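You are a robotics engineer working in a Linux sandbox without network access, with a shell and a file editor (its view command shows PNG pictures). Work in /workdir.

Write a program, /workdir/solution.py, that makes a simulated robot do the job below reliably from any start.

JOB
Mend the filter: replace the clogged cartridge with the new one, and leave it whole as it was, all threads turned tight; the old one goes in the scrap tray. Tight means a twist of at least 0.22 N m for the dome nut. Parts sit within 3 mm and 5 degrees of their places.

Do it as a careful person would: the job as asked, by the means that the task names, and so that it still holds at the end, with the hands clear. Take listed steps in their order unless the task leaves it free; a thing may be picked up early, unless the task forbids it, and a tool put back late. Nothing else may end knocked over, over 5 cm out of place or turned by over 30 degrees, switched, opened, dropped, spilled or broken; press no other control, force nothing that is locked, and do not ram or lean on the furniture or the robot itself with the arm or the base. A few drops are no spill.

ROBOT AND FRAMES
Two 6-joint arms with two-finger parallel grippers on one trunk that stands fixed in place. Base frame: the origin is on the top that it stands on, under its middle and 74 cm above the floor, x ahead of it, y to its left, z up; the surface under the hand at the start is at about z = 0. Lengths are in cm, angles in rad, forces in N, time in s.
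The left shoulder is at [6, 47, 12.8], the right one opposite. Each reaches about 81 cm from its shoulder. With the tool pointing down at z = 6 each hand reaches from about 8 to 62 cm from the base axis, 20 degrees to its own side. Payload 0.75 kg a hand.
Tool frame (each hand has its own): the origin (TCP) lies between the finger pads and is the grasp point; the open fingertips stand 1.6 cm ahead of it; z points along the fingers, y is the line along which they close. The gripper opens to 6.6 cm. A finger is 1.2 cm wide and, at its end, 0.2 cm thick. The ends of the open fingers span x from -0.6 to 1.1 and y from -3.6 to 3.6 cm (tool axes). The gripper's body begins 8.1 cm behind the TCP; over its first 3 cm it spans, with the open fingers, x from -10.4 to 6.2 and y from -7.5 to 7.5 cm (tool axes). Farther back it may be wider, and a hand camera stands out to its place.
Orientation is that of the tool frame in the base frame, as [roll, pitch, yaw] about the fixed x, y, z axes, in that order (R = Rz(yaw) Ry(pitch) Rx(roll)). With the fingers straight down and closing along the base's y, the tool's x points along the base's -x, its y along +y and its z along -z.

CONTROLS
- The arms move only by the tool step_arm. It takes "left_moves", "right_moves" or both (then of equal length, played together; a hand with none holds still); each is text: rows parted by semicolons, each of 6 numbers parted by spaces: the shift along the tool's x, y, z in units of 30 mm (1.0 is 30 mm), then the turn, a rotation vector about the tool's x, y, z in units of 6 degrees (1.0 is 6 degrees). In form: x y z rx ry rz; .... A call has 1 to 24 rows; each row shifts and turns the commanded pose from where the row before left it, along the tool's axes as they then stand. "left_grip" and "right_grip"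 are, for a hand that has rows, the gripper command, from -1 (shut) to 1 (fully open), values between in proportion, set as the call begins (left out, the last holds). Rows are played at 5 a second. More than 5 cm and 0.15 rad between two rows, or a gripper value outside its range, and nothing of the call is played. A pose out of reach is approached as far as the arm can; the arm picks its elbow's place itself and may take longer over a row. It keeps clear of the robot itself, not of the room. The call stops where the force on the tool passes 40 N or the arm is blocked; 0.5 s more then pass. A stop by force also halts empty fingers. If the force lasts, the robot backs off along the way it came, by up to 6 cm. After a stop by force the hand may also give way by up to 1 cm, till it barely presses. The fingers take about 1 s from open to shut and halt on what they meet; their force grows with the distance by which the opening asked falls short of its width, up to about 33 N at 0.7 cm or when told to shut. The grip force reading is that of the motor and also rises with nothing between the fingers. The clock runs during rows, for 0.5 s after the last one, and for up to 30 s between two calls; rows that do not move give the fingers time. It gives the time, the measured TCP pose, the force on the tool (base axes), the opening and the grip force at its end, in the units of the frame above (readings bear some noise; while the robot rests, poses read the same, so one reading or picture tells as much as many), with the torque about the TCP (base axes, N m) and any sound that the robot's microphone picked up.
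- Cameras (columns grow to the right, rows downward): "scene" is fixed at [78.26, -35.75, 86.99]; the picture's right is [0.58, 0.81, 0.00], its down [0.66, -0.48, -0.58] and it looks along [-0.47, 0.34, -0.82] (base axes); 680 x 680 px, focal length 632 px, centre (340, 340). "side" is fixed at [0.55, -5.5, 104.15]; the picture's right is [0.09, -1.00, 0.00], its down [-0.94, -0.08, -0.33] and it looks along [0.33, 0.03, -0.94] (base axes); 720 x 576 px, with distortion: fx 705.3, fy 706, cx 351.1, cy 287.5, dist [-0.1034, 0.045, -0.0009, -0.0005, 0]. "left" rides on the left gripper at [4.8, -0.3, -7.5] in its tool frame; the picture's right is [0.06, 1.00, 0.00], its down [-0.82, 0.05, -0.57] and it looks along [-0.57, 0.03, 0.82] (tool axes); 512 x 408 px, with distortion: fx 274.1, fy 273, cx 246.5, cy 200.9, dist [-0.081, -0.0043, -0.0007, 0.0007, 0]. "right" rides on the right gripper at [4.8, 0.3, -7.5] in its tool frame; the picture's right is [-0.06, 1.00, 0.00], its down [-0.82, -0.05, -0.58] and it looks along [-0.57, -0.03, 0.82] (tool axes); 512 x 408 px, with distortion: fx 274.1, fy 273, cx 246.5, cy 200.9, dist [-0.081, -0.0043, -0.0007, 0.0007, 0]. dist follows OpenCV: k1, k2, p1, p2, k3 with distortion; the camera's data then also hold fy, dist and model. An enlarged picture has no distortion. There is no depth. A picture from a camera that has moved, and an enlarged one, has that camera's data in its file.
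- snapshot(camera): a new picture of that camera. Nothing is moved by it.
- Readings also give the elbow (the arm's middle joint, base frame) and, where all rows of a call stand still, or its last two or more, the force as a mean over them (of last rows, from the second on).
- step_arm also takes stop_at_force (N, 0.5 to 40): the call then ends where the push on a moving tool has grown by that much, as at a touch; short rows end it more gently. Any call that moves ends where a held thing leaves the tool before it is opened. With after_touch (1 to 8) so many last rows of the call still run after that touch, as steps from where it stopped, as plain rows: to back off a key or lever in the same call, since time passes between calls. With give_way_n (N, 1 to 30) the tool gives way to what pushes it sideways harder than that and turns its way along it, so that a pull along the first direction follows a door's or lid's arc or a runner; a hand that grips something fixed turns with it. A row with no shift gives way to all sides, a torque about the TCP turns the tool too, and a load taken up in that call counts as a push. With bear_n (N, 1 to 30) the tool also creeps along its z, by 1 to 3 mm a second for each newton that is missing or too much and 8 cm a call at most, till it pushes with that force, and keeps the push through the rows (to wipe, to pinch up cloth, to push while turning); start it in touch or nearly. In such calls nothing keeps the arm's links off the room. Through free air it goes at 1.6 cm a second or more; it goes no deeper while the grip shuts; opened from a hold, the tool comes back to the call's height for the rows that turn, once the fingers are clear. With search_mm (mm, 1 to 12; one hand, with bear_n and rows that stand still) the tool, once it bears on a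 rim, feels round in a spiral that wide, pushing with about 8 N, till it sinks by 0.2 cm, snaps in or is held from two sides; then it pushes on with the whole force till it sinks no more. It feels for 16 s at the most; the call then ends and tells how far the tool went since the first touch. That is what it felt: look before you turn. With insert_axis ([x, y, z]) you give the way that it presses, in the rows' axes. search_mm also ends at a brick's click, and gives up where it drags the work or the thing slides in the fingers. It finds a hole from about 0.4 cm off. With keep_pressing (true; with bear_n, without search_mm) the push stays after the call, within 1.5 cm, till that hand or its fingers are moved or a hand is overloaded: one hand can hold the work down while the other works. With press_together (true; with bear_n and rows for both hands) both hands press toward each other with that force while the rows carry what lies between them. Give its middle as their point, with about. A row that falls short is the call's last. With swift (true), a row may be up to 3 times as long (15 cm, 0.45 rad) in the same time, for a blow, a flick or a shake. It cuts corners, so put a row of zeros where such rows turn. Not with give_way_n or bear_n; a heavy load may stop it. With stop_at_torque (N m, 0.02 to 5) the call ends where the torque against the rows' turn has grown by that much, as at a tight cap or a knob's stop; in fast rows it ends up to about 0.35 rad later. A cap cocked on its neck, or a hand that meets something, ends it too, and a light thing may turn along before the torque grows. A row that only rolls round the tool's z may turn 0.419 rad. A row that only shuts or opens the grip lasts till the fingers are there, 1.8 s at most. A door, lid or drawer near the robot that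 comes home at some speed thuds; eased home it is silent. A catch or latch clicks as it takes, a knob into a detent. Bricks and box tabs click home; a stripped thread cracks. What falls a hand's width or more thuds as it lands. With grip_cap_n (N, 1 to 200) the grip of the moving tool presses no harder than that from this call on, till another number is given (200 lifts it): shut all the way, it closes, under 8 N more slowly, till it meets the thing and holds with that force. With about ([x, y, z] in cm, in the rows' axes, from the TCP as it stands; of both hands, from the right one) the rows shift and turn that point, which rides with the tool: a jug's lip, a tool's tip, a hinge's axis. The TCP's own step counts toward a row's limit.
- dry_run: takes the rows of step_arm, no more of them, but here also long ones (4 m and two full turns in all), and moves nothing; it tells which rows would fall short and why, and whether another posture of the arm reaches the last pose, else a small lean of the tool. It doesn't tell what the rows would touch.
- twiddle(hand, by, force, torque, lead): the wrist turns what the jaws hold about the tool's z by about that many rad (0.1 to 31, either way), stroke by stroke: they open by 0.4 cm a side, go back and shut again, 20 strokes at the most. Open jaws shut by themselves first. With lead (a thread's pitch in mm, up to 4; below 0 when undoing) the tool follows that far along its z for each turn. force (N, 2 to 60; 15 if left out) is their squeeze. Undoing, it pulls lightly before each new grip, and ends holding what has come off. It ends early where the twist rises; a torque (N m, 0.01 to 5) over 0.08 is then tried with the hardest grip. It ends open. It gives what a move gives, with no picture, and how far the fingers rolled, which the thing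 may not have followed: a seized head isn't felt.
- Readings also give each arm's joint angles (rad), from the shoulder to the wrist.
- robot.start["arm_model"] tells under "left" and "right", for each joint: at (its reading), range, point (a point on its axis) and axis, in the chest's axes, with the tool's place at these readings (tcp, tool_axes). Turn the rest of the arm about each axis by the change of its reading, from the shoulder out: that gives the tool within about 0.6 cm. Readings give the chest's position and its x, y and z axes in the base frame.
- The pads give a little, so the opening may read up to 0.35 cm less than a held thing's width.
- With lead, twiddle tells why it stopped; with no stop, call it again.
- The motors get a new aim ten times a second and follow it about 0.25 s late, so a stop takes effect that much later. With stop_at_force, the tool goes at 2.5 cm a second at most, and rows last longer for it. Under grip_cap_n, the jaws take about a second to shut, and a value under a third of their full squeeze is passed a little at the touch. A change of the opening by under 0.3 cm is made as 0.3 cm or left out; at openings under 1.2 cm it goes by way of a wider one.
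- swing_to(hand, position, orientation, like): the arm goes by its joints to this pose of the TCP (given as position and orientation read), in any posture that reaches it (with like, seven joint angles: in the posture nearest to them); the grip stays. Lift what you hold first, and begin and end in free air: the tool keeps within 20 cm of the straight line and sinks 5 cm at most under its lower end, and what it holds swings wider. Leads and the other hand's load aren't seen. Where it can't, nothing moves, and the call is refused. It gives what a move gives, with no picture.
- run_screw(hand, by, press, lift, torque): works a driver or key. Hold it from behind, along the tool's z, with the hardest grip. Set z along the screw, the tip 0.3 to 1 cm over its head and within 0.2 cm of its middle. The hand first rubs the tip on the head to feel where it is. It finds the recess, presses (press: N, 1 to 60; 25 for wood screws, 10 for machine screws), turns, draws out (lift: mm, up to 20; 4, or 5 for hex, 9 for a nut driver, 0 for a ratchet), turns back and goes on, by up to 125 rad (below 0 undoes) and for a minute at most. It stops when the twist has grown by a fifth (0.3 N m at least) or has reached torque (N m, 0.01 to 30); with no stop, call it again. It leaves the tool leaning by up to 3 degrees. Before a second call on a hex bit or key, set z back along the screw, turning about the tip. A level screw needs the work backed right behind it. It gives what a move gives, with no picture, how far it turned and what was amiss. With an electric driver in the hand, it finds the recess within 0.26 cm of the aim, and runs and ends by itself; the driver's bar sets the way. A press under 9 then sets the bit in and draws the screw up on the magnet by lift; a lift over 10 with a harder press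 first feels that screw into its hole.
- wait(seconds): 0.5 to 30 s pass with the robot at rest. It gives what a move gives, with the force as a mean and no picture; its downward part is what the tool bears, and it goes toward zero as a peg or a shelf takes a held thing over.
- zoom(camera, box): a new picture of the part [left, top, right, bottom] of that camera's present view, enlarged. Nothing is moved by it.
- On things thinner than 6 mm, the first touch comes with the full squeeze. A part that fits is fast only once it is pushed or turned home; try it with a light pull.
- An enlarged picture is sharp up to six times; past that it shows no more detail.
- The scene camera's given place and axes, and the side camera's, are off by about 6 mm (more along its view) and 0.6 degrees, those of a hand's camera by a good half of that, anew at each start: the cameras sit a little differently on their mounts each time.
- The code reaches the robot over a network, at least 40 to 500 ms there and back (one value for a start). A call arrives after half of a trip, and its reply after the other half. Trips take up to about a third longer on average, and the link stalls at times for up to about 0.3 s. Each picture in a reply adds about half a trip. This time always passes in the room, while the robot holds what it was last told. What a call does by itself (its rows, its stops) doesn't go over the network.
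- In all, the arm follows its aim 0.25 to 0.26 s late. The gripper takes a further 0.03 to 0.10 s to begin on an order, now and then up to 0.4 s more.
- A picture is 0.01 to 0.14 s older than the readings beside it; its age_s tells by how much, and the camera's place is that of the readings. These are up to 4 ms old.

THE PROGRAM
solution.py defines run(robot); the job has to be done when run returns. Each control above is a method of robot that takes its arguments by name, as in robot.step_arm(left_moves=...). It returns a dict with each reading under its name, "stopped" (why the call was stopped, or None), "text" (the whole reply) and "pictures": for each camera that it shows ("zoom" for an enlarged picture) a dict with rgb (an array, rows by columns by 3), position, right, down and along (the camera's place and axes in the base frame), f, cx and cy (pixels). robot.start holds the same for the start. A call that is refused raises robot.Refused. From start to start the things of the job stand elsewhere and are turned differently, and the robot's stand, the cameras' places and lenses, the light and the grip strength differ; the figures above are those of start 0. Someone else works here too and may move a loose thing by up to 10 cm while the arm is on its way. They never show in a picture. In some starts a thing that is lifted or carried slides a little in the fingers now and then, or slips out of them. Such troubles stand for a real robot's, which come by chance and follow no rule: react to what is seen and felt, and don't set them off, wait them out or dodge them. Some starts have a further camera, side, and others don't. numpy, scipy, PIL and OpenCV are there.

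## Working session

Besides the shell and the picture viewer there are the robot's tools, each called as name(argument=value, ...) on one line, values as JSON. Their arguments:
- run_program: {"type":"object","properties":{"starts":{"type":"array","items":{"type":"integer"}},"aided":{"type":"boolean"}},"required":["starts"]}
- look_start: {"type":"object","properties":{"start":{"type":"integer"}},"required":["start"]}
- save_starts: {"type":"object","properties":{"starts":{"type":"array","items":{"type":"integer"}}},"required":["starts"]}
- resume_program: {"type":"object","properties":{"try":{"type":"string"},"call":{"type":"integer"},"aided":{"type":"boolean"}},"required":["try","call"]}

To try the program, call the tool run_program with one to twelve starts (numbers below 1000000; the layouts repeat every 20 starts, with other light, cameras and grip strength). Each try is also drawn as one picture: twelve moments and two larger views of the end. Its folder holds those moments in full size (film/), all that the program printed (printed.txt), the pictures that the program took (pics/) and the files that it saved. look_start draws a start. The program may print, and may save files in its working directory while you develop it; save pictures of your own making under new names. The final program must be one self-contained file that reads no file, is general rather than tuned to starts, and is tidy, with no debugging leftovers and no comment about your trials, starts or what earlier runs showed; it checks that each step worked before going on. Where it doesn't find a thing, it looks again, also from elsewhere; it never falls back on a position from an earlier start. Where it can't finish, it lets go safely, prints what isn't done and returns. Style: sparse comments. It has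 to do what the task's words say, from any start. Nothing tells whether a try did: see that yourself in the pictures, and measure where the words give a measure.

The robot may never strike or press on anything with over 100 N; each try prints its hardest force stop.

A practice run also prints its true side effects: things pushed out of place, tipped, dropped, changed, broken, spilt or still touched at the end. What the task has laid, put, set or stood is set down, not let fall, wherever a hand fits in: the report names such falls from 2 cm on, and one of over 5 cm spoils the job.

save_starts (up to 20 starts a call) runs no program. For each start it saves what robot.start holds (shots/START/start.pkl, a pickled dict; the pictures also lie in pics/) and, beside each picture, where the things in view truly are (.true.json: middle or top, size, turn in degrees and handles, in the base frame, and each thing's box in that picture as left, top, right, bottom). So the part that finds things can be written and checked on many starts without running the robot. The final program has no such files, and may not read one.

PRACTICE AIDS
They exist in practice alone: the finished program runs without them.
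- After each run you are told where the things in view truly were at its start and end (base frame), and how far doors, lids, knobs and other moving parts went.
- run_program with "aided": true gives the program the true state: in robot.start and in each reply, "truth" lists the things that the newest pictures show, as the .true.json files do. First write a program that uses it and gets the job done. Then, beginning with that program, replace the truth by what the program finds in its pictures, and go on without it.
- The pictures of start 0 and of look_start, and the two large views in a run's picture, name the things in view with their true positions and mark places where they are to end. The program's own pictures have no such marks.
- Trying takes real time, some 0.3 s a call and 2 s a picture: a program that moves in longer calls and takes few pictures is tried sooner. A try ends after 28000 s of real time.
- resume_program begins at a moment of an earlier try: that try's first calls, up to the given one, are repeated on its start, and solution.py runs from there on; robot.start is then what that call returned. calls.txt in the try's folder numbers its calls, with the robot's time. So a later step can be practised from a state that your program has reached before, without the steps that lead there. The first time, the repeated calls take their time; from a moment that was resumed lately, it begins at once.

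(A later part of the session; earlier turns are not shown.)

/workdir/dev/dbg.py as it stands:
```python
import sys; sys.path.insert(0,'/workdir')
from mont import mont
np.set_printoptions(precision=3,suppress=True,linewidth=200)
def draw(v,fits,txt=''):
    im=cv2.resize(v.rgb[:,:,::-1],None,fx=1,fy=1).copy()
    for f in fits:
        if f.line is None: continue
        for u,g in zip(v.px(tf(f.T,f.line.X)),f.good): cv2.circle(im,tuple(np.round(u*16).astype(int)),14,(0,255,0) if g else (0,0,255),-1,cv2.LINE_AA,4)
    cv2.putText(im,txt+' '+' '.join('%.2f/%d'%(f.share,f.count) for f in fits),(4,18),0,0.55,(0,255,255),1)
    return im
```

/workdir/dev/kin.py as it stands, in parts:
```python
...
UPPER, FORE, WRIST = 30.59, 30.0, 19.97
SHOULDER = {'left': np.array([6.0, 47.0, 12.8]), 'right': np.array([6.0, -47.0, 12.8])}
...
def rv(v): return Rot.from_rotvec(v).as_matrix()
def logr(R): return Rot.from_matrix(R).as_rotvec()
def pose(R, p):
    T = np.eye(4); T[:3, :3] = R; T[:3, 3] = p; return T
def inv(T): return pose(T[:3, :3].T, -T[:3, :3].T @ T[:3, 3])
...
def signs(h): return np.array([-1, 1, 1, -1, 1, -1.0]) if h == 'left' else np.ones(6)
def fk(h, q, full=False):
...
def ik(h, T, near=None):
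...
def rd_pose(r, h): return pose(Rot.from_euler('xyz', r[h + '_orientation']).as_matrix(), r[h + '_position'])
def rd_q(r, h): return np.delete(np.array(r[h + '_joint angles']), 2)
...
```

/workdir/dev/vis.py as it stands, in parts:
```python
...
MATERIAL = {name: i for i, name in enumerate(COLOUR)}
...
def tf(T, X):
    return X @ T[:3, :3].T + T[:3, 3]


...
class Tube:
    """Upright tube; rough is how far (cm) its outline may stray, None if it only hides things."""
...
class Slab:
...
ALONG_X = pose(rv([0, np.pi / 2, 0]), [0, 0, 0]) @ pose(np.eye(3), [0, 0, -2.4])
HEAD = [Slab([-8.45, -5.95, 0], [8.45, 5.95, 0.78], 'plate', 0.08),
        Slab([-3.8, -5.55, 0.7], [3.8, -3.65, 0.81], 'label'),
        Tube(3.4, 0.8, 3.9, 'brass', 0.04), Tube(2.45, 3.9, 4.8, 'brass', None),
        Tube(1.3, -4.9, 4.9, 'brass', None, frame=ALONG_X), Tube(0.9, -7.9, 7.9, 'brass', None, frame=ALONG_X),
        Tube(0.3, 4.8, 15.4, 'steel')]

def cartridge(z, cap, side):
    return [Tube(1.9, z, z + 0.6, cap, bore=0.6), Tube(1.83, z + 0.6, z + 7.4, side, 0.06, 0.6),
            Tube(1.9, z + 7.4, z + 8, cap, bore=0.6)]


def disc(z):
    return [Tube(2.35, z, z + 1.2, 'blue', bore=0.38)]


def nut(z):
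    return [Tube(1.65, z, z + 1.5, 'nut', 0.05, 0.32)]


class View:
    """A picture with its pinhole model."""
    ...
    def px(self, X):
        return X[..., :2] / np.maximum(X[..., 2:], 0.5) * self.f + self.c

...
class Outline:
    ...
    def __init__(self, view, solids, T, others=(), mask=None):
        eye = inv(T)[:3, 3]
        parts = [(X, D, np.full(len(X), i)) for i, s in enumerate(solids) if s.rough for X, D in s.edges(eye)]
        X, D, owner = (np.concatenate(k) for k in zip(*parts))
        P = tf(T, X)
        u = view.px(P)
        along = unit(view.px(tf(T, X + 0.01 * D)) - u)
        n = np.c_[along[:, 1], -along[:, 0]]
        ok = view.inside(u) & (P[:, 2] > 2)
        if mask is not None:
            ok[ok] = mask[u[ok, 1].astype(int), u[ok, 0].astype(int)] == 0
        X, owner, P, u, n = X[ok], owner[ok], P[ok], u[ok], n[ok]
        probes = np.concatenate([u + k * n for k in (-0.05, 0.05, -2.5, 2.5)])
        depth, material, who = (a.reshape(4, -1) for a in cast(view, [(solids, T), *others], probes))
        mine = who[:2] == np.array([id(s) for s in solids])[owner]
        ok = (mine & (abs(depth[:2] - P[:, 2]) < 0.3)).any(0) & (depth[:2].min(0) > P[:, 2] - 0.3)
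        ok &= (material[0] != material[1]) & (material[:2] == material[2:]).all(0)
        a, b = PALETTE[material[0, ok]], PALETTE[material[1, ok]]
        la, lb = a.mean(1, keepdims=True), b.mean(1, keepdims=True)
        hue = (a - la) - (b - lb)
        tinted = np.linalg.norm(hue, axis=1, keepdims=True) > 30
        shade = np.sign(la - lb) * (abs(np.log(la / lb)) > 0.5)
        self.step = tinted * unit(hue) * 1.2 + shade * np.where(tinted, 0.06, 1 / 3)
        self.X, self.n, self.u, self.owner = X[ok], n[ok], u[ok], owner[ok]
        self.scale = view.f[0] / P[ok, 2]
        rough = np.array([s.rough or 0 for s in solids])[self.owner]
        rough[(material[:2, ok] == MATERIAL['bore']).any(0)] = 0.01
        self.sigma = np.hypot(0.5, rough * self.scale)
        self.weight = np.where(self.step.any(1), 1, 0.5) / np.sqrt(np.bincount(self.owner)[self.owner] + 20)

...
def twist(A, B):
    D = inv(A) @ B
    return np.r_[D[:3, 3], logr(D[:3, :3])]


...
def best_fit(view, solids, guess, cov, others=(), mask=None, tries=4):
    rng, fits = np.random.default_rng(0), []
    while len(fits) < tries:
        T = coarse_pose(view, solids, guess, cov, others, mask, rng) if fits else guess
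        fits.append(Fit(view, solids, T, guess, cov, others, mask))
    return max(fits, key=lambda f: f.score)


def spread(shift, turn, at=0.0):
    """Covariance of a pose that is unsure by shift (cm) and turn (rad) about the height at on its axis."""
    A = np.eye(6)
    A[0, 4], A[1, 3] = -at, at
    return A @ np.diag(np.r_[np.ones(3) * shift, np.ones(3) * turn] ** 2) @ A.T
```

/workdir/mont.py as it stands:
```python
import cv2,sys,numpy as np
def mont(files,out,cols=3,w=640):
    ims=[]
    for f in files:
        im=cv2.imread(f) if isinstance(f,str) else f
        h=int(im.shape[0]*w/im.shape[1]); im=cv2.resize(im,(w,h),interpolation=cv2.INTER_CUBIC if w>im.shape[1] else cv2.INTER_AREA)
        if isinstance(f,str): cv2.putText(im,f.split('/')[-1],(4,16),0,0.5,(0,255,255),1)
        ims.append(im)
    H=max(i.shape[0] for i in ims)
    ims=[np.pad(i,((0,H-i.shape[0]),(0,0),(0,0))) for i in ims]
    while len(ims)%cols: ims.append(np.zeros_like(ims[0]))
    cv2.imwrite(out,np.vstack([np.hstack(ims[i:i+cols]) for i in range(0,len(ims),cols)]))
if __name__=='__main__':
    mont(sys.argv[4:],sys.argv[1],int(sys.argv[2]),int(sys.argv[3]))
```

View /workdir/my/a.png

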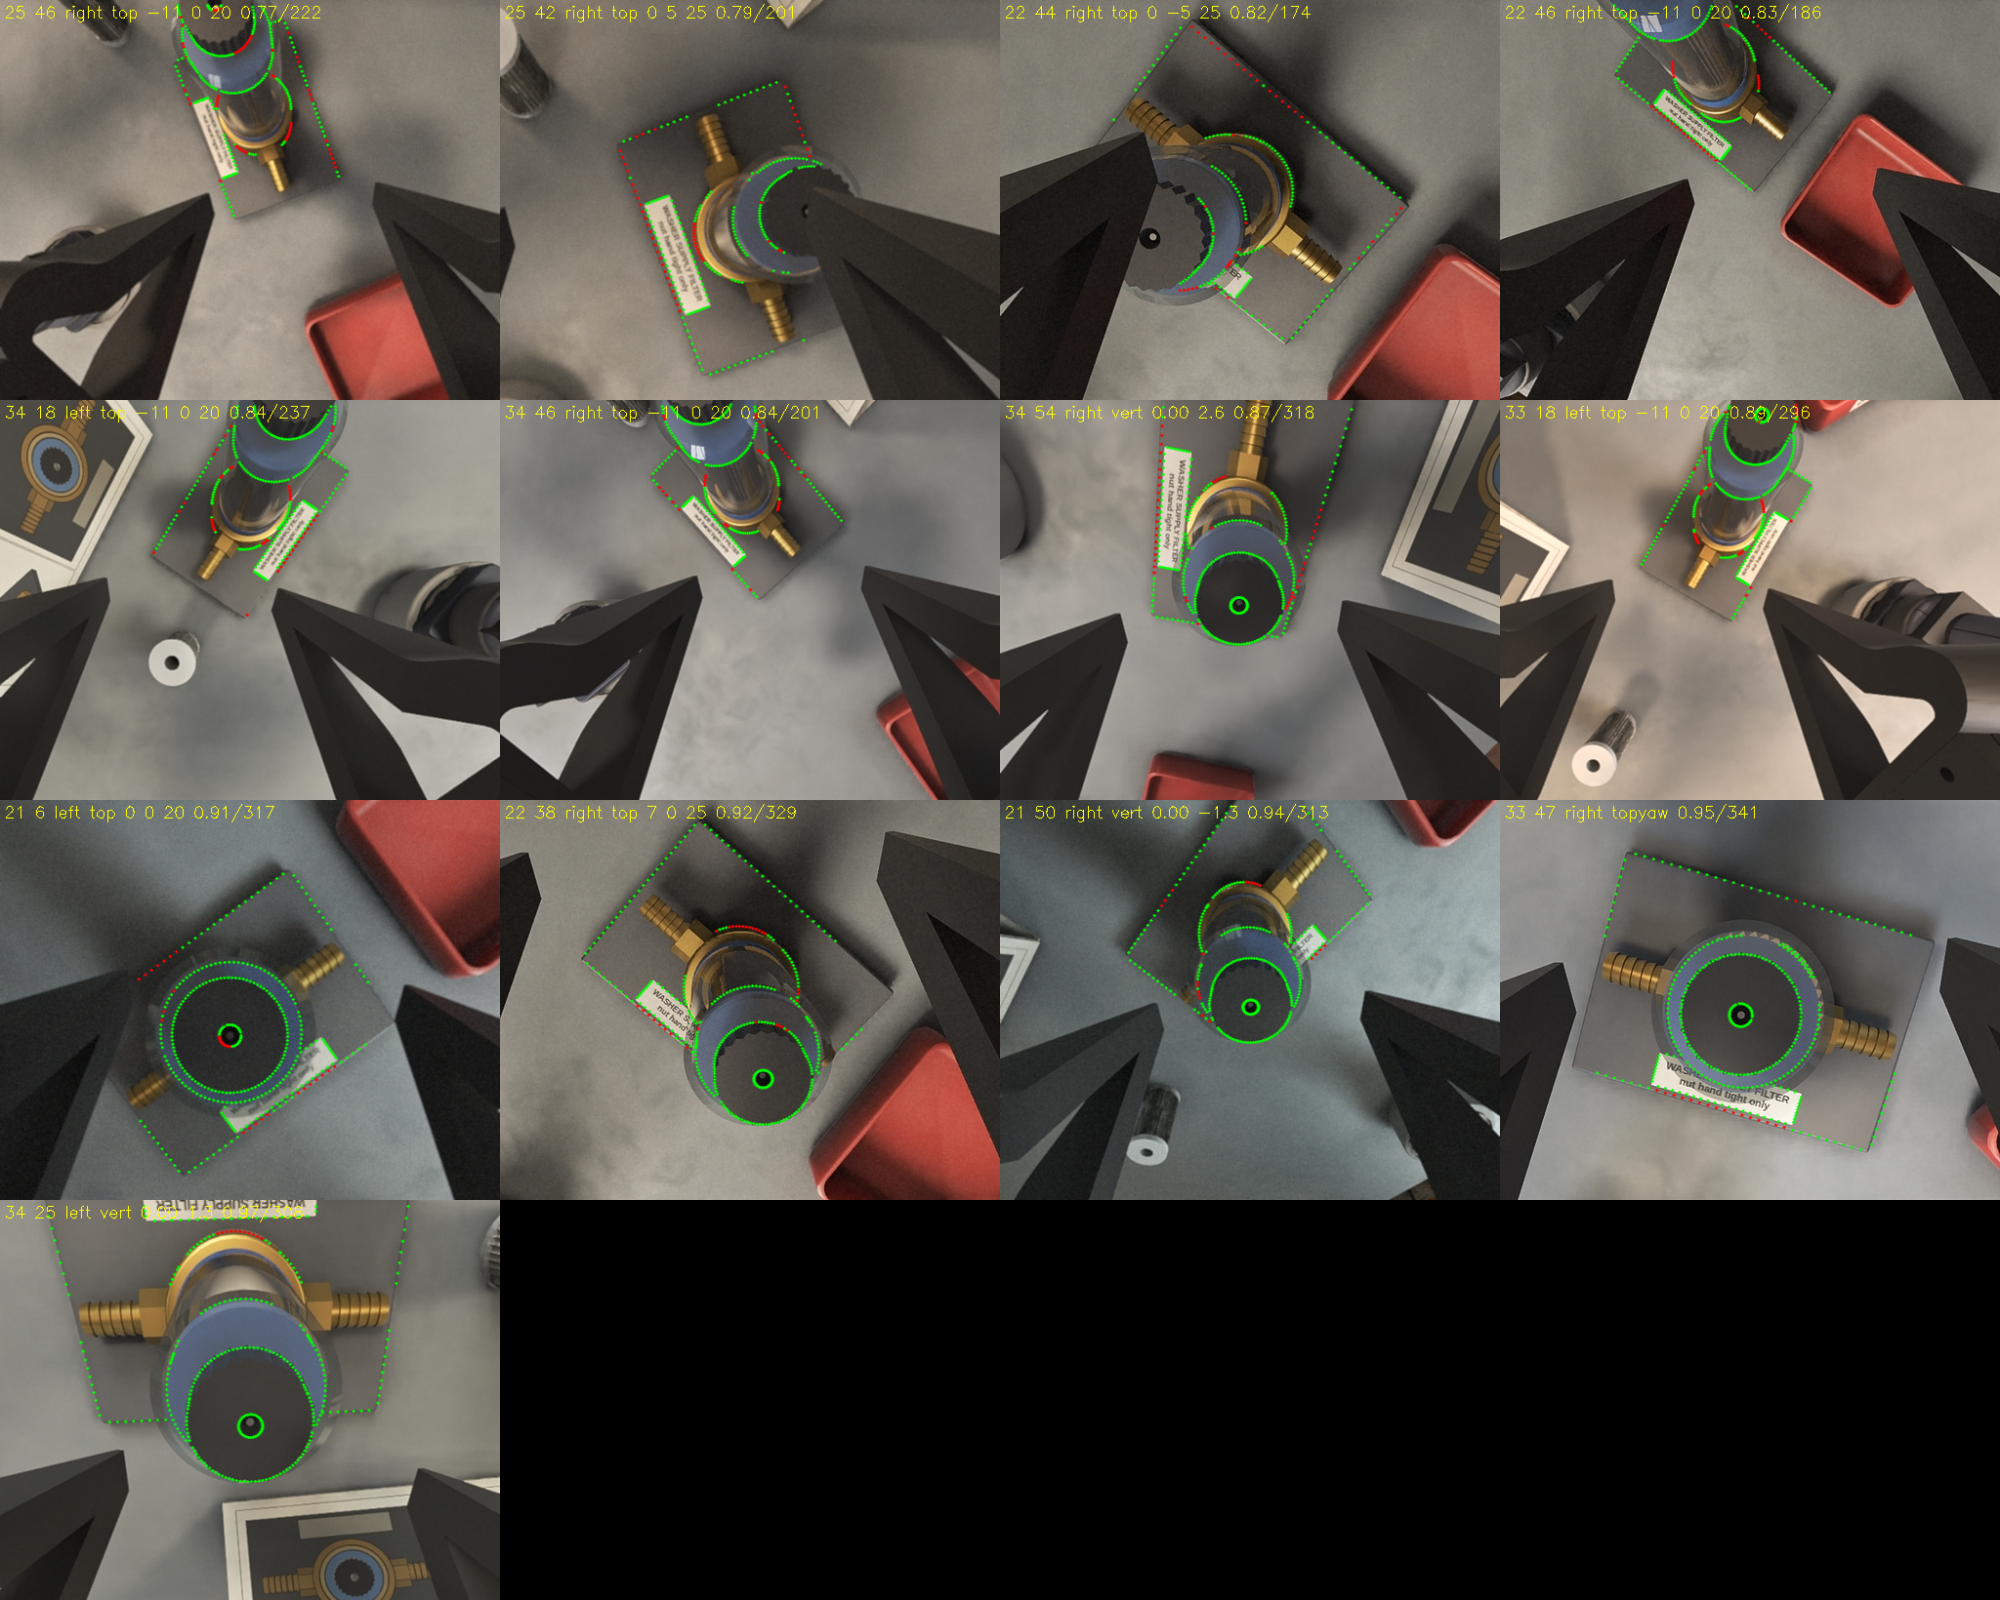

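```bash
cd /workdir && python3 - <<'E'
s=open('dev/vis.py').read()
a=s.index('HEAD = ['); b=s.index('def cartridge')
s=s[:a]+'''HEAD = [Slab([-8.52, -6.0, 0], [8.52, 6.0, 0.75], 'plate', 0.08),
        Slab([-4.04, -5.67, 0.8099], [4.04, -3.83, 0.81], 'label'),
        Tube(3.37, 0.9, 4.03, 'brass', 0.04), Tube(2.45, 3.9, 4.8, 'brass', None),
        Tube(1.3, -4.9, 4.9, 'brass', None, frame=ALONG_X), Tube(0.9, -7.9, 7.9, 'brass', None, frame=ALONG_X)]


'''+s[b:]
s=s.replace("Tube(2.35, z, z + 1.2, 'blue', bore=0.38)","Tube(2.335, z - 0.03, z + 1.2, 'blue', bore=0.38)").replace("Tube(1.65, z, z + 1.5, 'nut', 0.05, 0.32)","Tube(1.63, z + 0.4, z + 1.47, 'nut', 0.05, 0.31)")
s=s.replace("for k in (-0.05, 0.05, -2.5, 2.5)])","for k in (-0.05, 0.05, -2.5, 2.5, -9, 9)])").replace("a.reshape(4, -1)","a.reshape(6, -1)")
s=s.replace("""(material[:2] == material[2:]).all(0)
""","""(material[:2] == material[2:4]).all(0)
        ok &= (material[:2] == MATERIAL['label']).any(0) | (material[4:] != MATERIAL['label']).all(0)
""")
open('dev/vis.py','w').write(s)
open('dev/dbg.py','a').write('''
def fmask(v,p):
    h=p['cam']; T=inv(v.T)@rd_pose(p['read'],h); w=p['read'][h+'_opening']/2
    m=np.zeros(v.size[::-1],np.uint8)
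    for s in(-1,1):
        X=np.array([[x*k,s*(w+y),z] for z,k,ys in((1.9,1.0,(-0.45,0.6)),(-3.5,2.0,(-0.45,2.6))) for x in(-1,1) for y in ys])
        cv2.fillConvexPoly(m,cv2.convexHull(v.px(tf(T,X)).astype(np.int32)),1)
    return m
''')
E
cat > /tmp/a.py <<'E'
for f in ('kin','vis','dbg'): exec(open(f'dev/{f}.py').read())
S=HEAD+[Tube(1.9,4.8,12.8,'dirt',None),Tube(0.3,4.8,15.4,'bore',None)]+disc(12.8)+nut(14.7)+[Tube(2.8,4,4.9,'blue',None)]
out=[]
for st in (25,28,33,34,22,21):
    P=pickle.load(open(f'runs/010_start{st}/data.pkl','rb'))['pics']
    for i,p in enumerate(P):
        if p['tag'] in('fingers','full','snap'): continue
        t=[t for t in p['truth'] if t['name']=='filter head'][0]
        H=pose(rv([0,0,np.radians(t['yaw'])]),t['centre'][:2]+[0])
        v=View(p['pic']); t0=time.time()
        f=best_fit(v,S,inv(v.T)@H,spread(1.2,0.07,22),mask=fmask(v,p),tries=3)
        out.append(dict(st=st,h=p['cam'],tag=p['tag'],read=p['read'],cam=v.T,T=f.T,info=f.info,H=H,share=f.share,cmd=p['cmd']))
    print(st,time.time()-t0,np.array([o['share'] for o in out if o['st']==st]).min())
pickle.dump(out,open('my/kin.pkl','wb'))
for o in out:
    if (o['st'],o['h']) not in ((25,'left'),(33,'right'),(22,'left')): continue
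    R=rd_pose(o['read'],o['h']); M=inv(R)@o['cam']; Tt=o['H']@inv(o['T'])@inv(M)
    print(o['st'],o['h'],'%-14s'%o['tag'],(Tt[:3,3]-R[:3,3]).round(2),np.degrees(logr(Tt[:3,:3]@R[:3,:3].T)).round(1),'tool',twist(R,Tt)[:3].round(2),np.degrees(twist(R,Tt)[3:]).round(1))
E
time python3 /tmp/a.py
```

```text
25 0.2817821502685547 0.7986577181208053
28 0.2749598026275635 0.8755020080321285
33 0.26191163063049316 0.8611111111111112
34 0.24594378471374512 0.8699186991869918
22 0.245255708694458 0.8497652582159625
21 0.2554445266723633 0.8616352201257862
25 left top 0 0 27     [-0.23 -0.52  0.26] [-0.3 -1.8  0.5] tool [ 0.35  0.51 -0.11] [1.3 1.4 0.1]
25 left top 0 0 20     [-0.38 -0.66  0.34] [-0.4 -1.8 -0.1] tool [ 0.41  0.7  -0.17] [1.  1.4 0.7]
25 left top 0 0 27     [-0.26 -0.54  0.25] [-0.3 -1.8  0.6] tool [ 0.35  0.54 -0.1 ] [1.4 1.4 0.1]
25 left top 0 0 31     [-0.17 -0.43  0.23] [-0.3 -1.8  0.9] tool [ 0.31  0.4  -0.09] [ 1.5  1.3 -0.2]
25 left top 0 0 27     [-0.25 -0.5   0.32] [-0.4 -1.9  0.4] tool [ 0.36  0.51 -0.17] [1.3 1.5 0.2]
25 left top 7 0 25     [-0.35 -0.46  0.37] [-0.4 -2.   1.1] tool [ 0.3   0.56 -0.26] [ 1.7  1.6 -0.3]
25 left top 0 0 27     [-0.24 -0.47  0.36] [-0.5 -1.9  0.2] tool [ 0.36  0.48 -0.23] [1.1 1.6 0.4]
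25 left top -7 0 25    [-0.17 -0.67  0.38] [-0.2 -1.8  0.1] tool [ 0.55  0.55 -0.14] [1.2 1.3 0.5]
25 left top 0 0 27     [-0.22 -0.55  0.25] [-0.2 -1.8  0.7] tool [ 0.38  0.51 -0.08] [ 1.5  1.3 -0. ]
25 left top 0 5 25     [-0.37 -0.52  0.4 ] [ 0.3 -2.3  1. ] tool [ 0.35  0.61 -0.27] [2.2 1.2 0.1]
25 left top 0 0 27     [-0.23 -0.53  0.24] [-0.3 -1.8  0.5] tool [ 0.36  0.51 -0.09] [1.3 1.4 0.1]
25 left top 0 -5 25    [-0.24 -0.56  0.46] [-0.8 -1.5  0.3] tool [ 0.48  0.53 -0.26] [0.7 1.6 0.1]
25 left top 0 0 27     [-0.25 -0.52  0.31] [-0.4 -1.9  0.3] tool [ 0.37  0.52 -0.17] [1.2 1.5 0.3]
25 left top -11 0 20   [-0.25 -0.8   0.45] [ 0.  -1.7 -0.3] tool [ 0.63  0.69 -0.18] [1.  1.  0.9]
25 left topyaw         [-0.2  -0.7   0.46] [-0.8 -2.   0.3] tool [ 0.33  0.71 -0.35] [ 0.3  2.1 -0.2]
25 left tilt8          [-0.58 -0.74  0.49] [-0.6 -1.5 -0.5] tool [ 0.49  0.91 -0.22] [0.2 1.4 0.8]
25 left tilt3          [-0.21 -0.53  0.16] [-0.1 -2.2  0.3] tool [ 0.31  0.49 -0.08] [1.6 1.5 0.1]
25 left vert 0.00 -2.6 [-0.14 -0.46  0.03] [ 0.1 -2.8  0.6] tool [ 0.19  0.44 -0.04] [ 1.9  2.1 -0.6]
25 left vert 0.00 -1.3 [ 0.1  -0.44  0.07] [ 0.6 -2.7  1.4] tool [-0.16  0.42 -0.07] [-1.   2.6 -1.4]
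25 left vert 0.00 0.0  [ 0.17 -0.17 -0.05] [ 0.5 -2.3  1.1] tool [-0.22  0.11  0.04] [-2.4 -0.2 -1.1]
25 left vert 0.00 1.3  [-0.06 -0.06 -0.08] [ 0.3 -2.3  1. ] tool [ 0.07 -0.06  0.08] [-0.1 -2.3 -1. ]
25 left vert 0.00 2.6  [-0.26 -0.26 -0.03] [ 0.1 -2.4  0.8] tool [0.31 0.19 0.02] [ 2.3 -0.7 -0.9]
25 left vert 0.00 0.0  [ 0.13 -0.17 -0.04] [ 0.6 -2.3  1.1] tool [-0.21  0.07  0.04] [-2.4 -0.2 -1.2]
33 right top 0 0 27     [ 0.04 -0.06 -0.13] [-0.3  1.  -1.8] tool [-0.09  0.07  0.1 ] [-0.3 -0.8  1.9]
33 right top 0 0 20     [ 0.05 -0.07 -0.09] [-0.3  1.  -1.9] tool [-0.06  0.08  0.07] [-0.4 -0.8  1.9]
33 right top 0 0 27     [ 0.04 -0.05 -0.15] [-0.3  1.  -1.8] tool [-0.09  0.06  0.12] [-0.3 -0.8  1.9]
33 right top 0 0 31     [-0.02 -0.03 -0.08] [-0.3  1.  -1.7] tool [-0.07  0.    0.05] [-0.3 -0.8  1.8]
33 right top 0 0 27     [ 0.03 -0.07 -0.13] [-0.2  1.  -1.8] tool [-0.1   0.06  0.09] [-0.2 -0.8  1.8]
33 right top 7 0 25     [ 0.01 -0.13 -0.19] [-0.1  1.  -2. ] tool [-0.18  0.09  0.12] [-0.3 -0.7  2.1]
33 right top 0 0 27     [ 0.02 -0.08 -0.1 ] [-0.2  0.9 -1.6] tool [-0.09  0.06  0.06] [-0.2 -0.7  1.7]
33 right top -7 0 25    [ 0.13 -0.04 -0.11] [-0.4  1.  -1.6] tool [-0.01  0.13  0.13] [-0.3 -1.   1.7]
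33 right top 0 0 27     [ 0.05 -0.06 -0.21] [-0.3  1.1 -1.8] tool [-0.12  0.07  0.17] [-0.2 -0.9  1.9]
33 right top 0 5 25     [ 0.13 -0.12 -0.1 ] [-0.2  1.2 -1.8] tool [-0.06  0.17  0.08] [-0.2 -0.9  2. ]
33 right top 0 0 27     [ 0.03 -0.05 -0.12] [-0.3  1.  -1.9] tool [-0.08  0.05  0.1 ] [-0.3 -0.8  1.9]
33 right top 0 -5 25    [-0.05 -0.04  0.01] [-0.5  0.6 -2.3] tool [-0.04 -0.01 -0.04] [-0.9 -0.7  2.1]
33 right top 0 0 27     [ 0.01 -0.05 -0.18] [-0.3  1.  -1.9] tool [-0.11  0.04  0.14] [-0.3 -0.9  2. ]
33 right top -11 0 20   [ 0.18 -0.03 -0.  ] [-0.6  1.1 -1.9] tool [0.07 0.16 0.04] [-0.5 -1.2  1.8]
33 right topyaw         [ 0.15 -0.1  -0.17] [ 0.1  0.7 -1.6] tool [-0.01  0.16  0.19] [-0.4 -0.6  1.6]
33 right tilt8          [ 0.12 -0.03 -0.11] [-0.1  1.3 -1.8] tool [-0.05  0.11  0.12] [-0.5 -0.9  2. ]
33 right tilt3          [ 0.01 -0.1  -0.12] [-0.5  0.7 -1.9] tool [-0.11  0.06  0.1 ] [-0.3 -0.8  1.9]
33 right vert 0.00 -2.6 [ 0.01 -0.12 -0.09] [-0.6 -0.1 -1.2] tool [-0.08  0.09  0.1 ] [-0.5 -0.3  1.2]
33 right vert 0.00 -1.3 [ 0.16 -0.19 -0.09] [-1.2  0.1 -2. ] tool [0.23 0.08 0.09] [-1.1  0.5  2. ]
33 right vert 0.00 0.0  [ 0.12 -0.4  -0.1 ] [-1.   0.6 -1.5] tool [ 0.35 -0.22  0.1 ] [-0.4  1.1  1.5]
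33 right vert 0.00 1.3  [-0.06 -0.39 -0.12] [-0.7  0.7 -1.7] tool [ 0.06 -0.39  0.13] [0.7 0.7 1.7]
33 right vert 0.00 2.6  [-0.12 -0.2  -0.14] [-0.5  0.3 -1.7] tool [-0.15 -0.17  0.15] [ 0.5 -0.4  1.7]
33 right vert 0.00 0.0  [ 0.15 -0.43 -0.13] [-1.   0.6 -1.6] tool [ 0.37 -0.27  0.14] [-0.4  1.1  1.6]
22 left top 0 0 27     [ 0.58  0.05 -0.59] [ 1.1 -1.   1.2] tool [ 0.06 -0.43  0.71] [ 1.9  0.  -0.3]
22 left top 0 0 20     [ 0.55  0.03 -0.55] [ 1.1 -1.1  0.9] tool [ 0.06 -0.39  0.66] [ 1.8  0.1 -0. ]
22 left top 0 0 27     [ 0.56  0.06 -0.56] [ 1.1 -1.1  1.2] tool [ 0.05 -0.42  0.68] [ 1.9  0.  -0.3]
22 left top 0 0 31     [ 0.57  0.08 -0.55] [ 1.  -1.   1.3] tool [ 0.04 -0.44  0.66] [ 1.8  0.1 -0.5]
22 left top 0 0 27     [ 0.57  0.08 -0.53] [ 1.  -1.1  1. ] tool [ 0.07 -0.44  0.64] [ 1.8  0.1 -0.2]
22 left top 7 0 25     [ 0.52  0.13 -0.64] [ 0.8 -1.   1.3] tool [-0.06 -0.44  0.7 ] [ 1.8  0.2 -0.5]
22 left top 0 0 27     [ 0.55  0.07 -0.55] [ 1.  -1.1  1. ] tool [ 0.05 -0.41  0.66] [ 1.8  0.1 -0.2]
22 left top -7 0 25    [ 0.69 -0.01 -0.53] [ 1.2 -1.   0.8] tool [ 0.19 -0.45  0.71] [ 1.8 -0.1 -0. ]
22 left top 0 0 27     [ 0.56  0.04 -0.63] [ 1.1 -1.   1.2] tool [ 0.03 -0.41  0.74] [ 1.9 -0.  -0.3]
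22 left top 0 5 25     [ 0.5  -0.   -0.36] [ 1.6 -1.3  1.6] tool [ 0.15 -0.33  0.49] [ 2.6 -0.2 -0.4]
22 left top 0 0 27     [ 0.59  0.05 -0.61] [ 1.1 -1.   1.2] tool [ 0.05 -0.44  0.73] [ 1.9  0.  -0.3]
22 left top 0 -5 25    [ 0.66  0.05 -0.6 ] [ 0.8 -1.   1.3] tool [ 0.09 -0.48  0.74] [ 1.7  0.1 -0.5]
22 left top 0 0 27     [ 0.57  0.08 -0.53] [ 1.  -1.1  1. ] tool [ 0.07 -0.44  0.65] [ 1.8  0.1 -0.2]
22 left top -11 0 20   [ 0.81  0.03 -0.46] [ 1.2 -0.8  0. ] tool [ 0.28 -0.57  0.68] [ 1.3 -0.2  0.7]
22 left topyaw         [ 0.52  0.18 -0.45] [ 0.7 -1.4  1. ] tool [ 0.16 -0.32  0.61] [ 1.4  1.1 -0.3]
22 left tilt8          [ 0.59 -0.16 -0.49] [ 0.8 -0.9  0.8] tool [ 0.04 -0.28  0.74] [1.4 0.1 0.3]
22 left tilt3          [ 0.56  0.16 -0.66] [ 1.3 -1.2  1.1] tool [ 0.09 -0.49  0.72] [ 2.  -0.  -0.6]
22 left vert 0.00 -2.6 [ 0.34  0.37 -0.75] [ 1.3 -1.8  0.4] tool [ 0.1  -0.48  0.76] [ 2.1  0.8 -0.4]
22 left vert 0.00 -1.3 [-0.1   0.31 -0.73] [ 2.3 -1.5  1.9] tool [ 0.13 -0.29  0.74] [ 0.7  2.7 -2. ]
22 left vert 0.00 0.0  [-0.18 -0.07 -0.72] [ 1.9 -1.1  1. ] tool [ 0.   -0.19  0.72] [-1.8  1.2 -1. ]
22 left vert 0.00 1.3  [ 0.2  -0.3  -0.77] [ 1.6 -1.   1.4] tool [-0.14 -0.34  0.77] [-1.4 -1.3 -1.4]
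22 left vert 0.00 2.6  [ 0.49  0.01 -0.73] [ 1.4 -1.4  1.1] tool [-0.04 -0.5   0.73] [ 1.2 -1.5 -1.1]
22 left vert 0.00 0.0  [-0.19 -0.08 -0.75] [ 1.9 -1.1  1. ] tool [ 0.   -0.2   0.75] [-1.8  1.2 -1. ]
real	1m11.710s
user	1m14.176s
sys	0m2.343s
```

```bash
cd /workdir && cat > /tmp/id.py <<'E'
for f in ('kin','vis','dbg'): exec(open(f'dev/{f}.py').read())
D=pickle.load(open('my/kin.pkl','rb'))
def grav(h,q):
    # rough gravity torques (N m) on each joint
    T,J=fk(h,q,True); a,s,e=(q*signs(h))[:3]; R0=rv([0,0,a])
    el=SHOULDER[h]+R0@rv([0,s-1.3751,0])@[UPPER,0,0]; wr=T[:3,3]-WRIST*T[:3,2]
    ms=[(0.8,SHOULDER[h]+0.68*(el-SHOULDER[h]),1),(0.75,el+0.55*(wr-el),2),(0.12,wr+4*T[:3,2],4),(0.6,tf(T,np.array([-1.5,0,-9.0])),5)]
    tau=np.zeros(6)
    for m,p,last in ms:
        v=J[:3]+np.cross(J[3:].T,p-T[:3,3]).T
        tau[:last+1]+=(-m*9.81*v[2]/100)[:last+1]
    return tau
def feats(o,prev,use):
    h=o['h']; R=rd_pose(o['read'],h); q=rd_q(o['read'],h); T,J=fk(h,q,True)
    # world twist about TCP
    g=grav(h,q); err=ik(h,o['cmd'][h])-q
    cols=[];sg=[];nm=[]
    def add(n,c,s): cols.append(c);sg.append(s);nm.append(n)
    I=np.eye(6)
    for i in range(3): add('m%d'%i,np.r_[R[:3,i],0,0,0],0.25)
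    for i in range(3): add('mr%d'%i,np.r_[np.cross(R[:3,i],R[:3,3]-o['cam'][:3,3]),R[:3,i]],0.005)
    for i in range(3): add('b%d'%i,I[i],0.6 if 'base' in use else 0.03)
    add('yaw',np.r_[np.cross([0,0,1],R[:3,3]-o['H'][:3,3]),0,0,1],0.005)
    if 'tilt' in use:
        for i in range(3): add('t%d'%i,np.r_[np.cross(I[i,:3],R[:3,3]-SHOULDER[h]),I[i,:3]],0.02)
    if 'wrot' in use:
        for i in range(3): add('w%d'%i,I[3+i],0.03)
    for i in range(6): add('q%d'%i,J[:,i],0.02)
    if 'flex' in use:
        for i,s in zip(range(1,6),(0.003,0.006,0.03,0.03,0.1)): add('f%d'%i,J[:,i]*g[i],s)
    if 'lash' in use:
        for i in (3,5): add('l%d'%i,J[:,i]*np.tanh(g[i]/0.02),0.006)
    if 'dir' in use:
        d=np.zeros(6) if prev is None else np.tanh((q-rd_q(prev['read'],h))/0.01)
        for i in range(6): add('d%d'%i,J[:,i]*d[i],0.003)
    if 'gain' in use:
        for i in range(6): add('s%d'%i,J[:,i]*np.sin(q[i]),0.006);add('c%d'%i,J[:,i]*np.cos(q[i]),0.006)
    A=np.array(cols).T
    # twist of body in own frame caused by camera twist: minus
    H=o['H']; B=np.zeros((6,6)); B[:3,:3]=B[3:,3:]=H[:3,:3].T; B[:3,3:]=H[:3,:3].T@np.cross(np.eye(3),H[:3,3]-R[:3,3]).T
    return A,-B,np.array(sg),nm
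for use in ([],['base'],['wrot'],['flex'],['base','flex'],['base','flex','lash'],['base','flex','dir'],['base','flex','gain'],['base','flex','lash','dir'],['base','flex','lash','dir','gain'],['base','flex','lash','dir','gain','tilt','wrot']):
  res=[];X=[];ev=0
  for st in (25,28,33,34,22,21):
    for h in SHOULDER:
        O=[o for o in D if o['st']==st and o['h']==h]; rows=[]
        for o,prev in zip(O,[None]+O):
            A,B,sg,nm=feats(o,prev,use); R=rd_pose(o['read'],h); Tt=o['H']@inv(o['T'])@inv(inv(R)@o['cam'])
            y=np.r_[Tt[:3,3]-R[:3,3],logr(Tt[:3,:3]@R[:3,:3].T)]
            C=np.linalg.inv(B.T@o['info']@B)+np.diag([0.02]*3+[0.001]*3)**2
            rows.append((A,y,np.linalg.inv(C)))
        N=np.diag(sg**-2.)+sum(A.T@W@A for A,y,W in rows); b=sum(A.T@W@y for A,y,W in rows); x=np.linalg.solve(N,b)
        ev+=sum(y@W@y for A,y,W in rows)-b@x+np.linalg.slogdet(N)[1]+2*np.log(sg).sum()
        res+=[y-A@x for A,y,W in rows]; X.append(x)
  r=np.sqrt((np.array(res)**2).mean(0)); print(use,r[:3].round(3),np.degrees(r[3:]).round(2),round(ev))
  if use in(['base','flex','lash','dir'],['base','flex','lash','dir','gain']):
    X=np.array(X)
    for n,c in zip(nm,X.T): print('   ',n,(c*(1 if n[0] in 'b' or len(n)==2 and n[0]=='m' else 100)).round(2))
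E
python3 /tmp/id.py
```

```text
[] [0.049 0.035 0.061] [0.16 0.18 0.27] 3744
['base'] [0.047 0.034 0.056] [0.16 0.18 0.27] 3392
['wrot'] [0.048 0.034 0.058] [0.16 0.16 0.27] 3533
['flex'] [0.05  0.034 0.055] [0.15 0.16 0.27] 3572
['base', 'flex'] [0.047 0.032 0.054] [0.14 0.16 0.27] 3345
['base', 'flex', 'lash'] [0.047 0.032 0.054] [0.14 0.16 0.27] 3398
['base', 'flex', 'dir'] [0.043 0.03  0.051] [0.13 0.15 0.27] 3473
['base', 'flex', 'gain'] [0.038 0.026 0.051] [0.13 0.15 0.27] 3278
['base', 'flex', 'lash', 'dir'] [0.043 0.029 0.051] [0.13 0.15 0.27] 3526
    m0 [ 0.01  0.35 -1.02  0.15  0.25  0.06 -0.09 -0.05 -0.02 -0.47  0.4  -0.02]
    m1 [ 0.19 -0.04  0.04 -0.18 -0.06 -0.13 -0.22 -0.2  -0.35 -0.17 -0.21 -0.26]
    m2 [ 0.07 -0.42  0.55 -0.29 -0.6   0.11  0.14  0.04  0.43  0.91 -0.27  0.24]
    mr0 [-0.06 -0.56 -0.04  0.31  0.2  -0.26  0.49 -0.09  0.16  0.23  0.42 -0.35]
    mr1 [ 0.19  0.5   0.54  0.52  0.86  0.37 -0.17 -0.19  0.44  0.5   1.03 -0.26]
    mr2 [-0.18  0.09  0.25 -0.12  0.09  0.23  0.34 -0.12 -0.09 -0.05  0.    0.24]
    b0 [-0.44 -0.35  0.31 -0.17 -0.74  0.28  0.6  -0.46  0.08  0.62 -0.62  0.21]
    b1 [ 0.09 -0.01 -0.15 -0.19 -0.23 -0.27 -0.28 -0.18 -0.03 -0.23  0.24  0.04]
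    b2 [0.12 0.35 0.02 0.36 0.12 0.31 0.01 0.35 0.03 0.35 0.05 0.26]
    yaw [ 0.06 -0.05 -0.12 -0.06  0.22  0.14 -0.3  -0.22 -0.08  0.17  0.16  0.04]
    q0 [ 1.16  1.11  0.94 -0.37  1.06  0.36  2.6  -1.27  1.09 -1.24  0.25 -0.25]
    q1 [1.57 1.31 1.04 0.71 0.93 1.29 1.49 0.26 1.63 0.72 0.44 1.33]
    q2 [-0.87  0.77  0.73  0.34  0.69  0.25  0.18 -0.31  0.19  0.43 -0.42  0.15]
    q3 [-4.15 -2.69 -4.26  1.68 -5.09  0.32 -7.83  2.78 -3.38  2.56  0.35 -0.97]
    q4 [-0.4  -2.52  2.29 -1.52 -1.89  1.27  2.96 -1.77  1.49  3.69 -3.76  2.79]
    q5 [ 2.1   0.79 -3.61 -2.65 -1.39  3.27 -4.89 -3.    2.59 -1.24  0.71  2.83]
    f1 [-0.06 -0.06 -0.03 -0.02  0.01 -0.04 -0.03 -0.01 -0.05 -0.02  0.03 -0.07]
    f2 [-0.27 -0.34 -0.37 -0.17 -0.34 -0.3  -0.32 -0.   -0.39 -0.18 -0.12 -0.4 ]
    f3 [0.62 0.46 0.39 0.62 0.91 0.87 1.41 0.62 0.81 0.02 0.26 0.66]
    f4 [1.49 1.71 0.97 1.25 1.14 1.53 1.77 1.26 1.59 0.81 1.08 1.35]
    f5 [-0.64 -1.04 -0.41 -0.6  -0.16 -0.3  -0.79 -1.12 -0.    0.35  0.06 -0.78]
    l3 [ 0.01  0.06 -0.01 -0.02  0.05  0.03 -0.03 -0.01  0.01  0.07  0.06 -0.02]
    l5 [-0.11 -0.19 -0.07 -0.11 -0.03 -0.05 -0.14 -0.2  -0.    0.07  0.02 -0.14]
    d0 [-0.09 -0.06 -0.04 -0.06 -0.07 -0.06 -0.03 -0.06 -0.03 -0.05 -0.05 -0.09]
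    d1 [-0.08 -0.09 -0.03 -0.1  -0.04 -0.05 -0.02 -0.07 -0.04 -0.04 -0.06 -0.04]
    d2 [-0.11 -0.07 -0.09 -0.11  0.06 -0.12 -0.04 -0.06 -0.09 -0.03 -0.06 -0.09]
    d3 [-0.17 -0.08 -0.04 -0.06 -0.07 -0.1  -0.08 -0.11 -0.05 -0.09 -0.06 -0.16]
    d4 [-0.06 -0.04 -0.1  -0.12  0.04 -0.11 -0.06 -0.05 -0.11 -0.05 -0.05 -0.08]
    d5 [-0.14 -0.06 -0.03 -0.02 -0.02 -0.07 -0.01 -0.07 -0.01 -0.05  0.01 -0.1 ]
['base', 'flex', 'lash', 'dir', 'gain'] [0.037 0.024 0.049] [0.12 0.14 0.27] 3507
    m0 [-0.01  0.34 -1.02  0.14  0.25  0.06 -0.09 -0.06 -0.02 -0.47  0.4  -0.03]
    m1 [ 0.19 -0.04  0.04 -0.19 -0.05 -0.14 -0.22 -0.2  -0.35 -0.18 -0.2  -0.26]
    m2 [ 0.   -0.48  0.46 -0.34 -0.67  0.05  0.05 -0.02  0.35  0.82 -0.34  0.19]
    mr0 [-0.03 -0.57 -0.05  0.33  0.21 -0.25  0.47 -0.09  0.15  0.23  0.44 -0.37]
    mr1 [ 0.17  0.58  0.56  0.56  0.91  0.41 -0.05 -0.15  0.49  0.54  1.03 -0.26]
    mr2 [-0.18  0.1   0.25 -0.13  0.09  0.23  0.32 -0.12 -0.09 -0.06  0.    0.25]
    b0 [-0.42 -0.32  0.27 -0.18 -0.76  0.28  0.62 -0.43  0.04  0.58 -0.65  0.18]
    b1 [ 0.16 -0.06  0.01 -0.26 -0.13 -0.37 -0.11 -0.27  0.09 -0.37  0.32 -0.05]
    b2 [ 0.23  0.35  0.03  0.37  0.1   0.29 -0.06  0.41 -0.    0.36  0.09  0.33]
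    yaw [ 0.05 -0.03 -0.13 -0.04  0.22  0.14 -0.31 -0.19 -0.08  0.18  0.16  0.05]
    q0 [ 1.09  1.11  0.83 -0.33  0.98  0.26  2.5  -1.07  0.99 -1.2   0.18 -0.28]
    q1 [2.66 2.59 2.   1.57 2.48 2.17 2.88 1.55 2.41 1.66 1.32 2.08]
    q2 [-0.21  0.54  0.    0.01 -0.07 -0.59 -0.79 -0.32 -0.81  0.   -0.62  0.27]
    q3 [-3.8  -2.6  -3.87  1.5  -4.65  0.29 -7.25  2.57 -3.14  2.35  0.43 -0.85]
    q4 [-0.55 -2.01  2.23 -1.24 -1.51  1.4   3.72 -1.74  1.9   3.72 -3.51  2.45]
    q5 [ 2.34  1.03 -3.57 -2.64 -1.39  3.24 -4.61 -2.79  2.55 -1.33  0.56  2.88]
    f1 [-0.17 -0.18 -0.07 -0.08 -0.12 -0.08 -0.11 -0.12 -0.06 -0.03 -0.03 -0.12]
    f2 [-0.44 -0.37 -0.39 -0.26 -0.26 -0.23 -0.34 -0.17 -0.34 -0.46 -0.13 -0.57]
    f3 [0.55 0.72 0.79 1.29 0.59 1.03 1.18 1.72 0.7  0.21 1.11 0.74]
    f4 [2.63 1.57 0.89 0.81 0.78 1.04 1.09 1.05 1.07 0.51 0.85 1.77]
    f5 [-0.19 -0.1  -0.06 -0.83  0.45 -0.55  0.22 -0.7  -0.37 -0.55 -0.26 -0.74]
    l3 [ 0.06  0.04 -0.04 -0.07  0.05 -0.   -0.05 -0.08 -0.01  0.02  0.01 -0.01]
    l5 [-0.03 -0.02 -0.01 -0.15  0.08 -0.1   0.04 -0.13 -0.07 -0.09 -0.04 -0.13]
    d0 [-0.06 -0.04 -0.02 -0.05 -0.06 -0.06 -0.02 -0.04 -0.02 -0.04 -0.04 -0.07]
    d1 [-0.06 -0.08 -0.03 -0.09 -0.02 -0.05 -0.01 -0.07 -0.03 -0.04 -0.05 -0.04]
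    d2 [-0.08 -0.05 -0.08 -0.09  0.07 -0.12 -0.01 -0.04 -0.09 -0.03 -0.06 -0.07]
    d3 [-0.15 -0.09 -0.04 -0.06 -0.07 -0.1  -0.09 -0.12 -0.06 -0.09 -0.07 -0.14]
    d4 [-0.06 -0.01 -0.09 -0.08  0.06 -0.1  -0.02 -0.02 -0.08 -0.04 -0.03 -0.08]
    d5 [-0.13 -0.08 -0.02 -0.02 -0.01 -0.07 -0.03 -0.08 -0.01 -0.03  0.   -0.08]
    s0 [-0.23 -0.2  -0.27 -0.22 -0.18 -0.03 -0.11 -0.31 -0.22 -0.38 -0.23 -0.37]
    c0 [1.17 0.94 1.09 0.58 1.02 0.62 1.19 0.76 0.76 0.81 0.64 0.83]
    s1 [ 0.12  0.22 -0.    0.15  0.25  0.05  0.08  0.17 -0.04  0.17 -0.02  0.07]
    c1 [-0.13 -0.34 -0.03 -0.13 -0.48 -0.22 -0.25 -0.29 -0.14 -0.22 -0.04 -0.08]
    s2 [ 0.03  0.07  0.13  0.24 -0.07  0.07  0.14  0.38  0.08  0.79 -0.2   0.36]
    c2 [ 0.26  0.26 -0.14  0.05  0.12 -0.11  0.06  0.23 -0.2  -0.19 -0.    0.03]
    s3 [-0.04 -0.26  0.1   0.09 -0.45 -0.12 -0.39  0.3  -0.21 -0.19  0.39 -0.09]
    c3 [-0.39 -0.09 -0.4   0.18 -0.47  0.03 -0.59  0.21 -0.24  0.21 -0.06 -0.14]
    s4 [-0.34 -0.57  0.11 -0.22 -0.31  0.04 -0.51 -0.19 -0.13  0.19 -0.32  0.11]
    c4 [-0.7   0.07 -0.12  0.2   0.1   0.17  0.25  0.09  0.13 -0.03  0.14 -0.3 ]
    s5 [-0.03  0.12  0.16 -0.02  0.21  0.06  0.13  0.04  0.01  0.11 -0.    0.01]
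    c5 [ 0.28  0.28 -0.05 -0.02 -0.02 -0.07  0.36  0.12 -0.02 -0.19 -0.25  0.03]
['base', 'flex', 'lash', 'dir', 'gain', 'tilt', 'wrot'] [0.029 0.019 0.043] [0.09 0.09 0.26] 3285
```

```bash
cd /workdir && cat > /tmp/id2.py <<'E'
for f in ('kin','vis','dbg'): exec(open(f'dev/{f}.py').read())
for st in (25,28,33,34,22,21):
    L=pickle.load(open(f'runs/010_start{st}/data.pkl','rb'))['log']
    for h in SHOULDER:
        A=[];y=[];w=[]
        for hh,c,r in L:
            if hh!=h: continue
            R=rd_pose(r,h); T=fk(h,rd_q(r,h))
            A.append(np.c_[np.eye(3),R[:3,:3]]); y.append(R[:3,3]-T[:3,3]); w.append(twist(T,R)[3:])
        A=np.vstack(A); y=np.concatenate(y); x=np.linalg.lstsq(A,y,rcond=None)[0]
        print(st,h,x.round(2),(y-A@x).std().round(3),np.degrees(np.mean(w,0)).round(2),np.degrees(np.std(w,0)).round(2))
S=pickle.load(open('shots/0/start.pkl','rb')); print(S['arm_model'])
E
python3 /tmp/id2.py
```

```text
25 left [-0.   -0.    0.01 -0.01  0.01  0.01] 0.029 [-0.01 -0.02 -0.04] [0.05 0.06 0.07]
25 right [ 0.    0.    0.   -0.01 -0.    0.01] 0.032 [ 0.   -0.05  0.05] [0.06 0.06 0.06]
28 left [ 0.02 -0.01 -0.04 -0.01  0.   -0.03] 0.028 [ 0.02 -0.04 -0.06] [0.06 0.06 0.05]
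28 right [ 0.02  0.    0.01 -0.02 -0.    0.02] 0.029 [-0.   -0.04  0.04] [0.06 0.06 0.05]
33 left [ 0.01 -0.01 -0.02 -0.01 -0.   -0.01] 0.029 [-0.   -0.04 -0.06] [0.06 0.07 0.06]
33 right [ 0.    0.    0.   -0.01  0.    0.02] 0.029 [-0.01 -0.05  0.04] [0.05 0.06 0.06]
34 left [-0.01 -0.    0.03 -0.02 -0.    0.03] 0.026 [ 0.01 -0.05 -0.04] [0.05 0.06 0.06]
34 right [-0.01  0.    0.   -0.01 -0.01  0.02] 0.028 [-0.01 -0.06  0.04] [0.05 0.06 0.06]
22 left [-0.   -0.    0.02 -0.02  0.    0.03] 0.028 [-0.   -0.06 -0.05] [0.06 0.06 0.06]
22 right [-0.   -0.01  0.03 -0.01  0.    0.04] 0.032 [ 0.01 -0.03  0.06] [0.06 0.08 0.05]
21 left [-0.   -0.    0.01 -0.01  0.01  0.02] 0.031 [-0.   -0.04 -0.04] [0.07 0.06 0.05]
21 right [-0.01  0.01  0.01 -0.01  0.    0.02] 0.026 [ 0.01 -0.05  0.04] [0.05 0.06 0.06]
{'left': {'at': [1.06151, 0.37769, 0.00017, 0.83252, 0.00017, 1.94691, 1.05592], 'range': [[-3.05433, 3.05433], [-1.81514, 1.22173], [0.0, 0.0], [0.03491, 3.10669], [-3.05433, 3.05433], [-1.8326, 2.19911], [-3.05433, 3.05433]], 'point': [[6.0, 47.0, -4.8], [6.0, 47.0, 0.0], [6.0, 47.0, 0.0], [14.09, 32.51, 25.69], [23.22, 16.17, 32.75], [27.78, 8.0, 36.27], [27.7, 8.14, 25.8]], 'axis': [[0.0, 0.0, -1.0], [0.8731, 0.4876, 0.0], [0.0, 0.0, 0.0], [0.8731, 0.4876, 0.0], [-0.4562, 0.817, -0.3527], [0.8731, 0.4875, -0.0002], [0.0078, -0.0135, 0.9999]], 'slides': [False, False, False, False, False, False, False], 'tcp': [27.63, 8.27, 16.3], 'tool_axes': [[-1.0, 0.0048, 0.0071], [0.0049, 0.9999, 0.0135], [-0.007, 0.0135, -0.9999]]}, 'right': {'at': [0.86202, 0.00401, 0.0, 1.35315, -0.0014, 1.80013, 0.85591], 'range': [[-3.05433, 3.05433], [-1.81514, 1.22173], [0.0, 0.0], [0.03491, 3.10669], [-3.05433, 3.05433], [-1.8326, 2.19911], [-3.05433, 3.05433]], 'point': [[6.0, -47.0, -4.8], [6.0,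 -47.0, 0.0], [6.0, -47.0, 0.0], [9.95, -42.39, 29.98], [22.68, -27.55, 34.22], [29.04, -20.13, 36.34], [28.94, -20.27, 25.87]], 'axis': [[0.0, 0.0, 1.0], [-0.7591, 0.6509, 0.0], [0.0, 0.0, 0.0], [-0.7591, 0.6509, 0.0], [0.6361, 0.7419, 0.2121], [-0.7589, 0.6512, -0.0014], [-0.009, -0.0128, -0.9999]], 'slides': [False, False, False, False, False, False, False], 'tcp': [28.86, -20.39, 16.37], 'tool_axes': [[-1.0, -0.0049, 0.0083], [-0.005, 0.9999, -0.0127], [-0.0082, -0.0128, -0.9999]]}}
```

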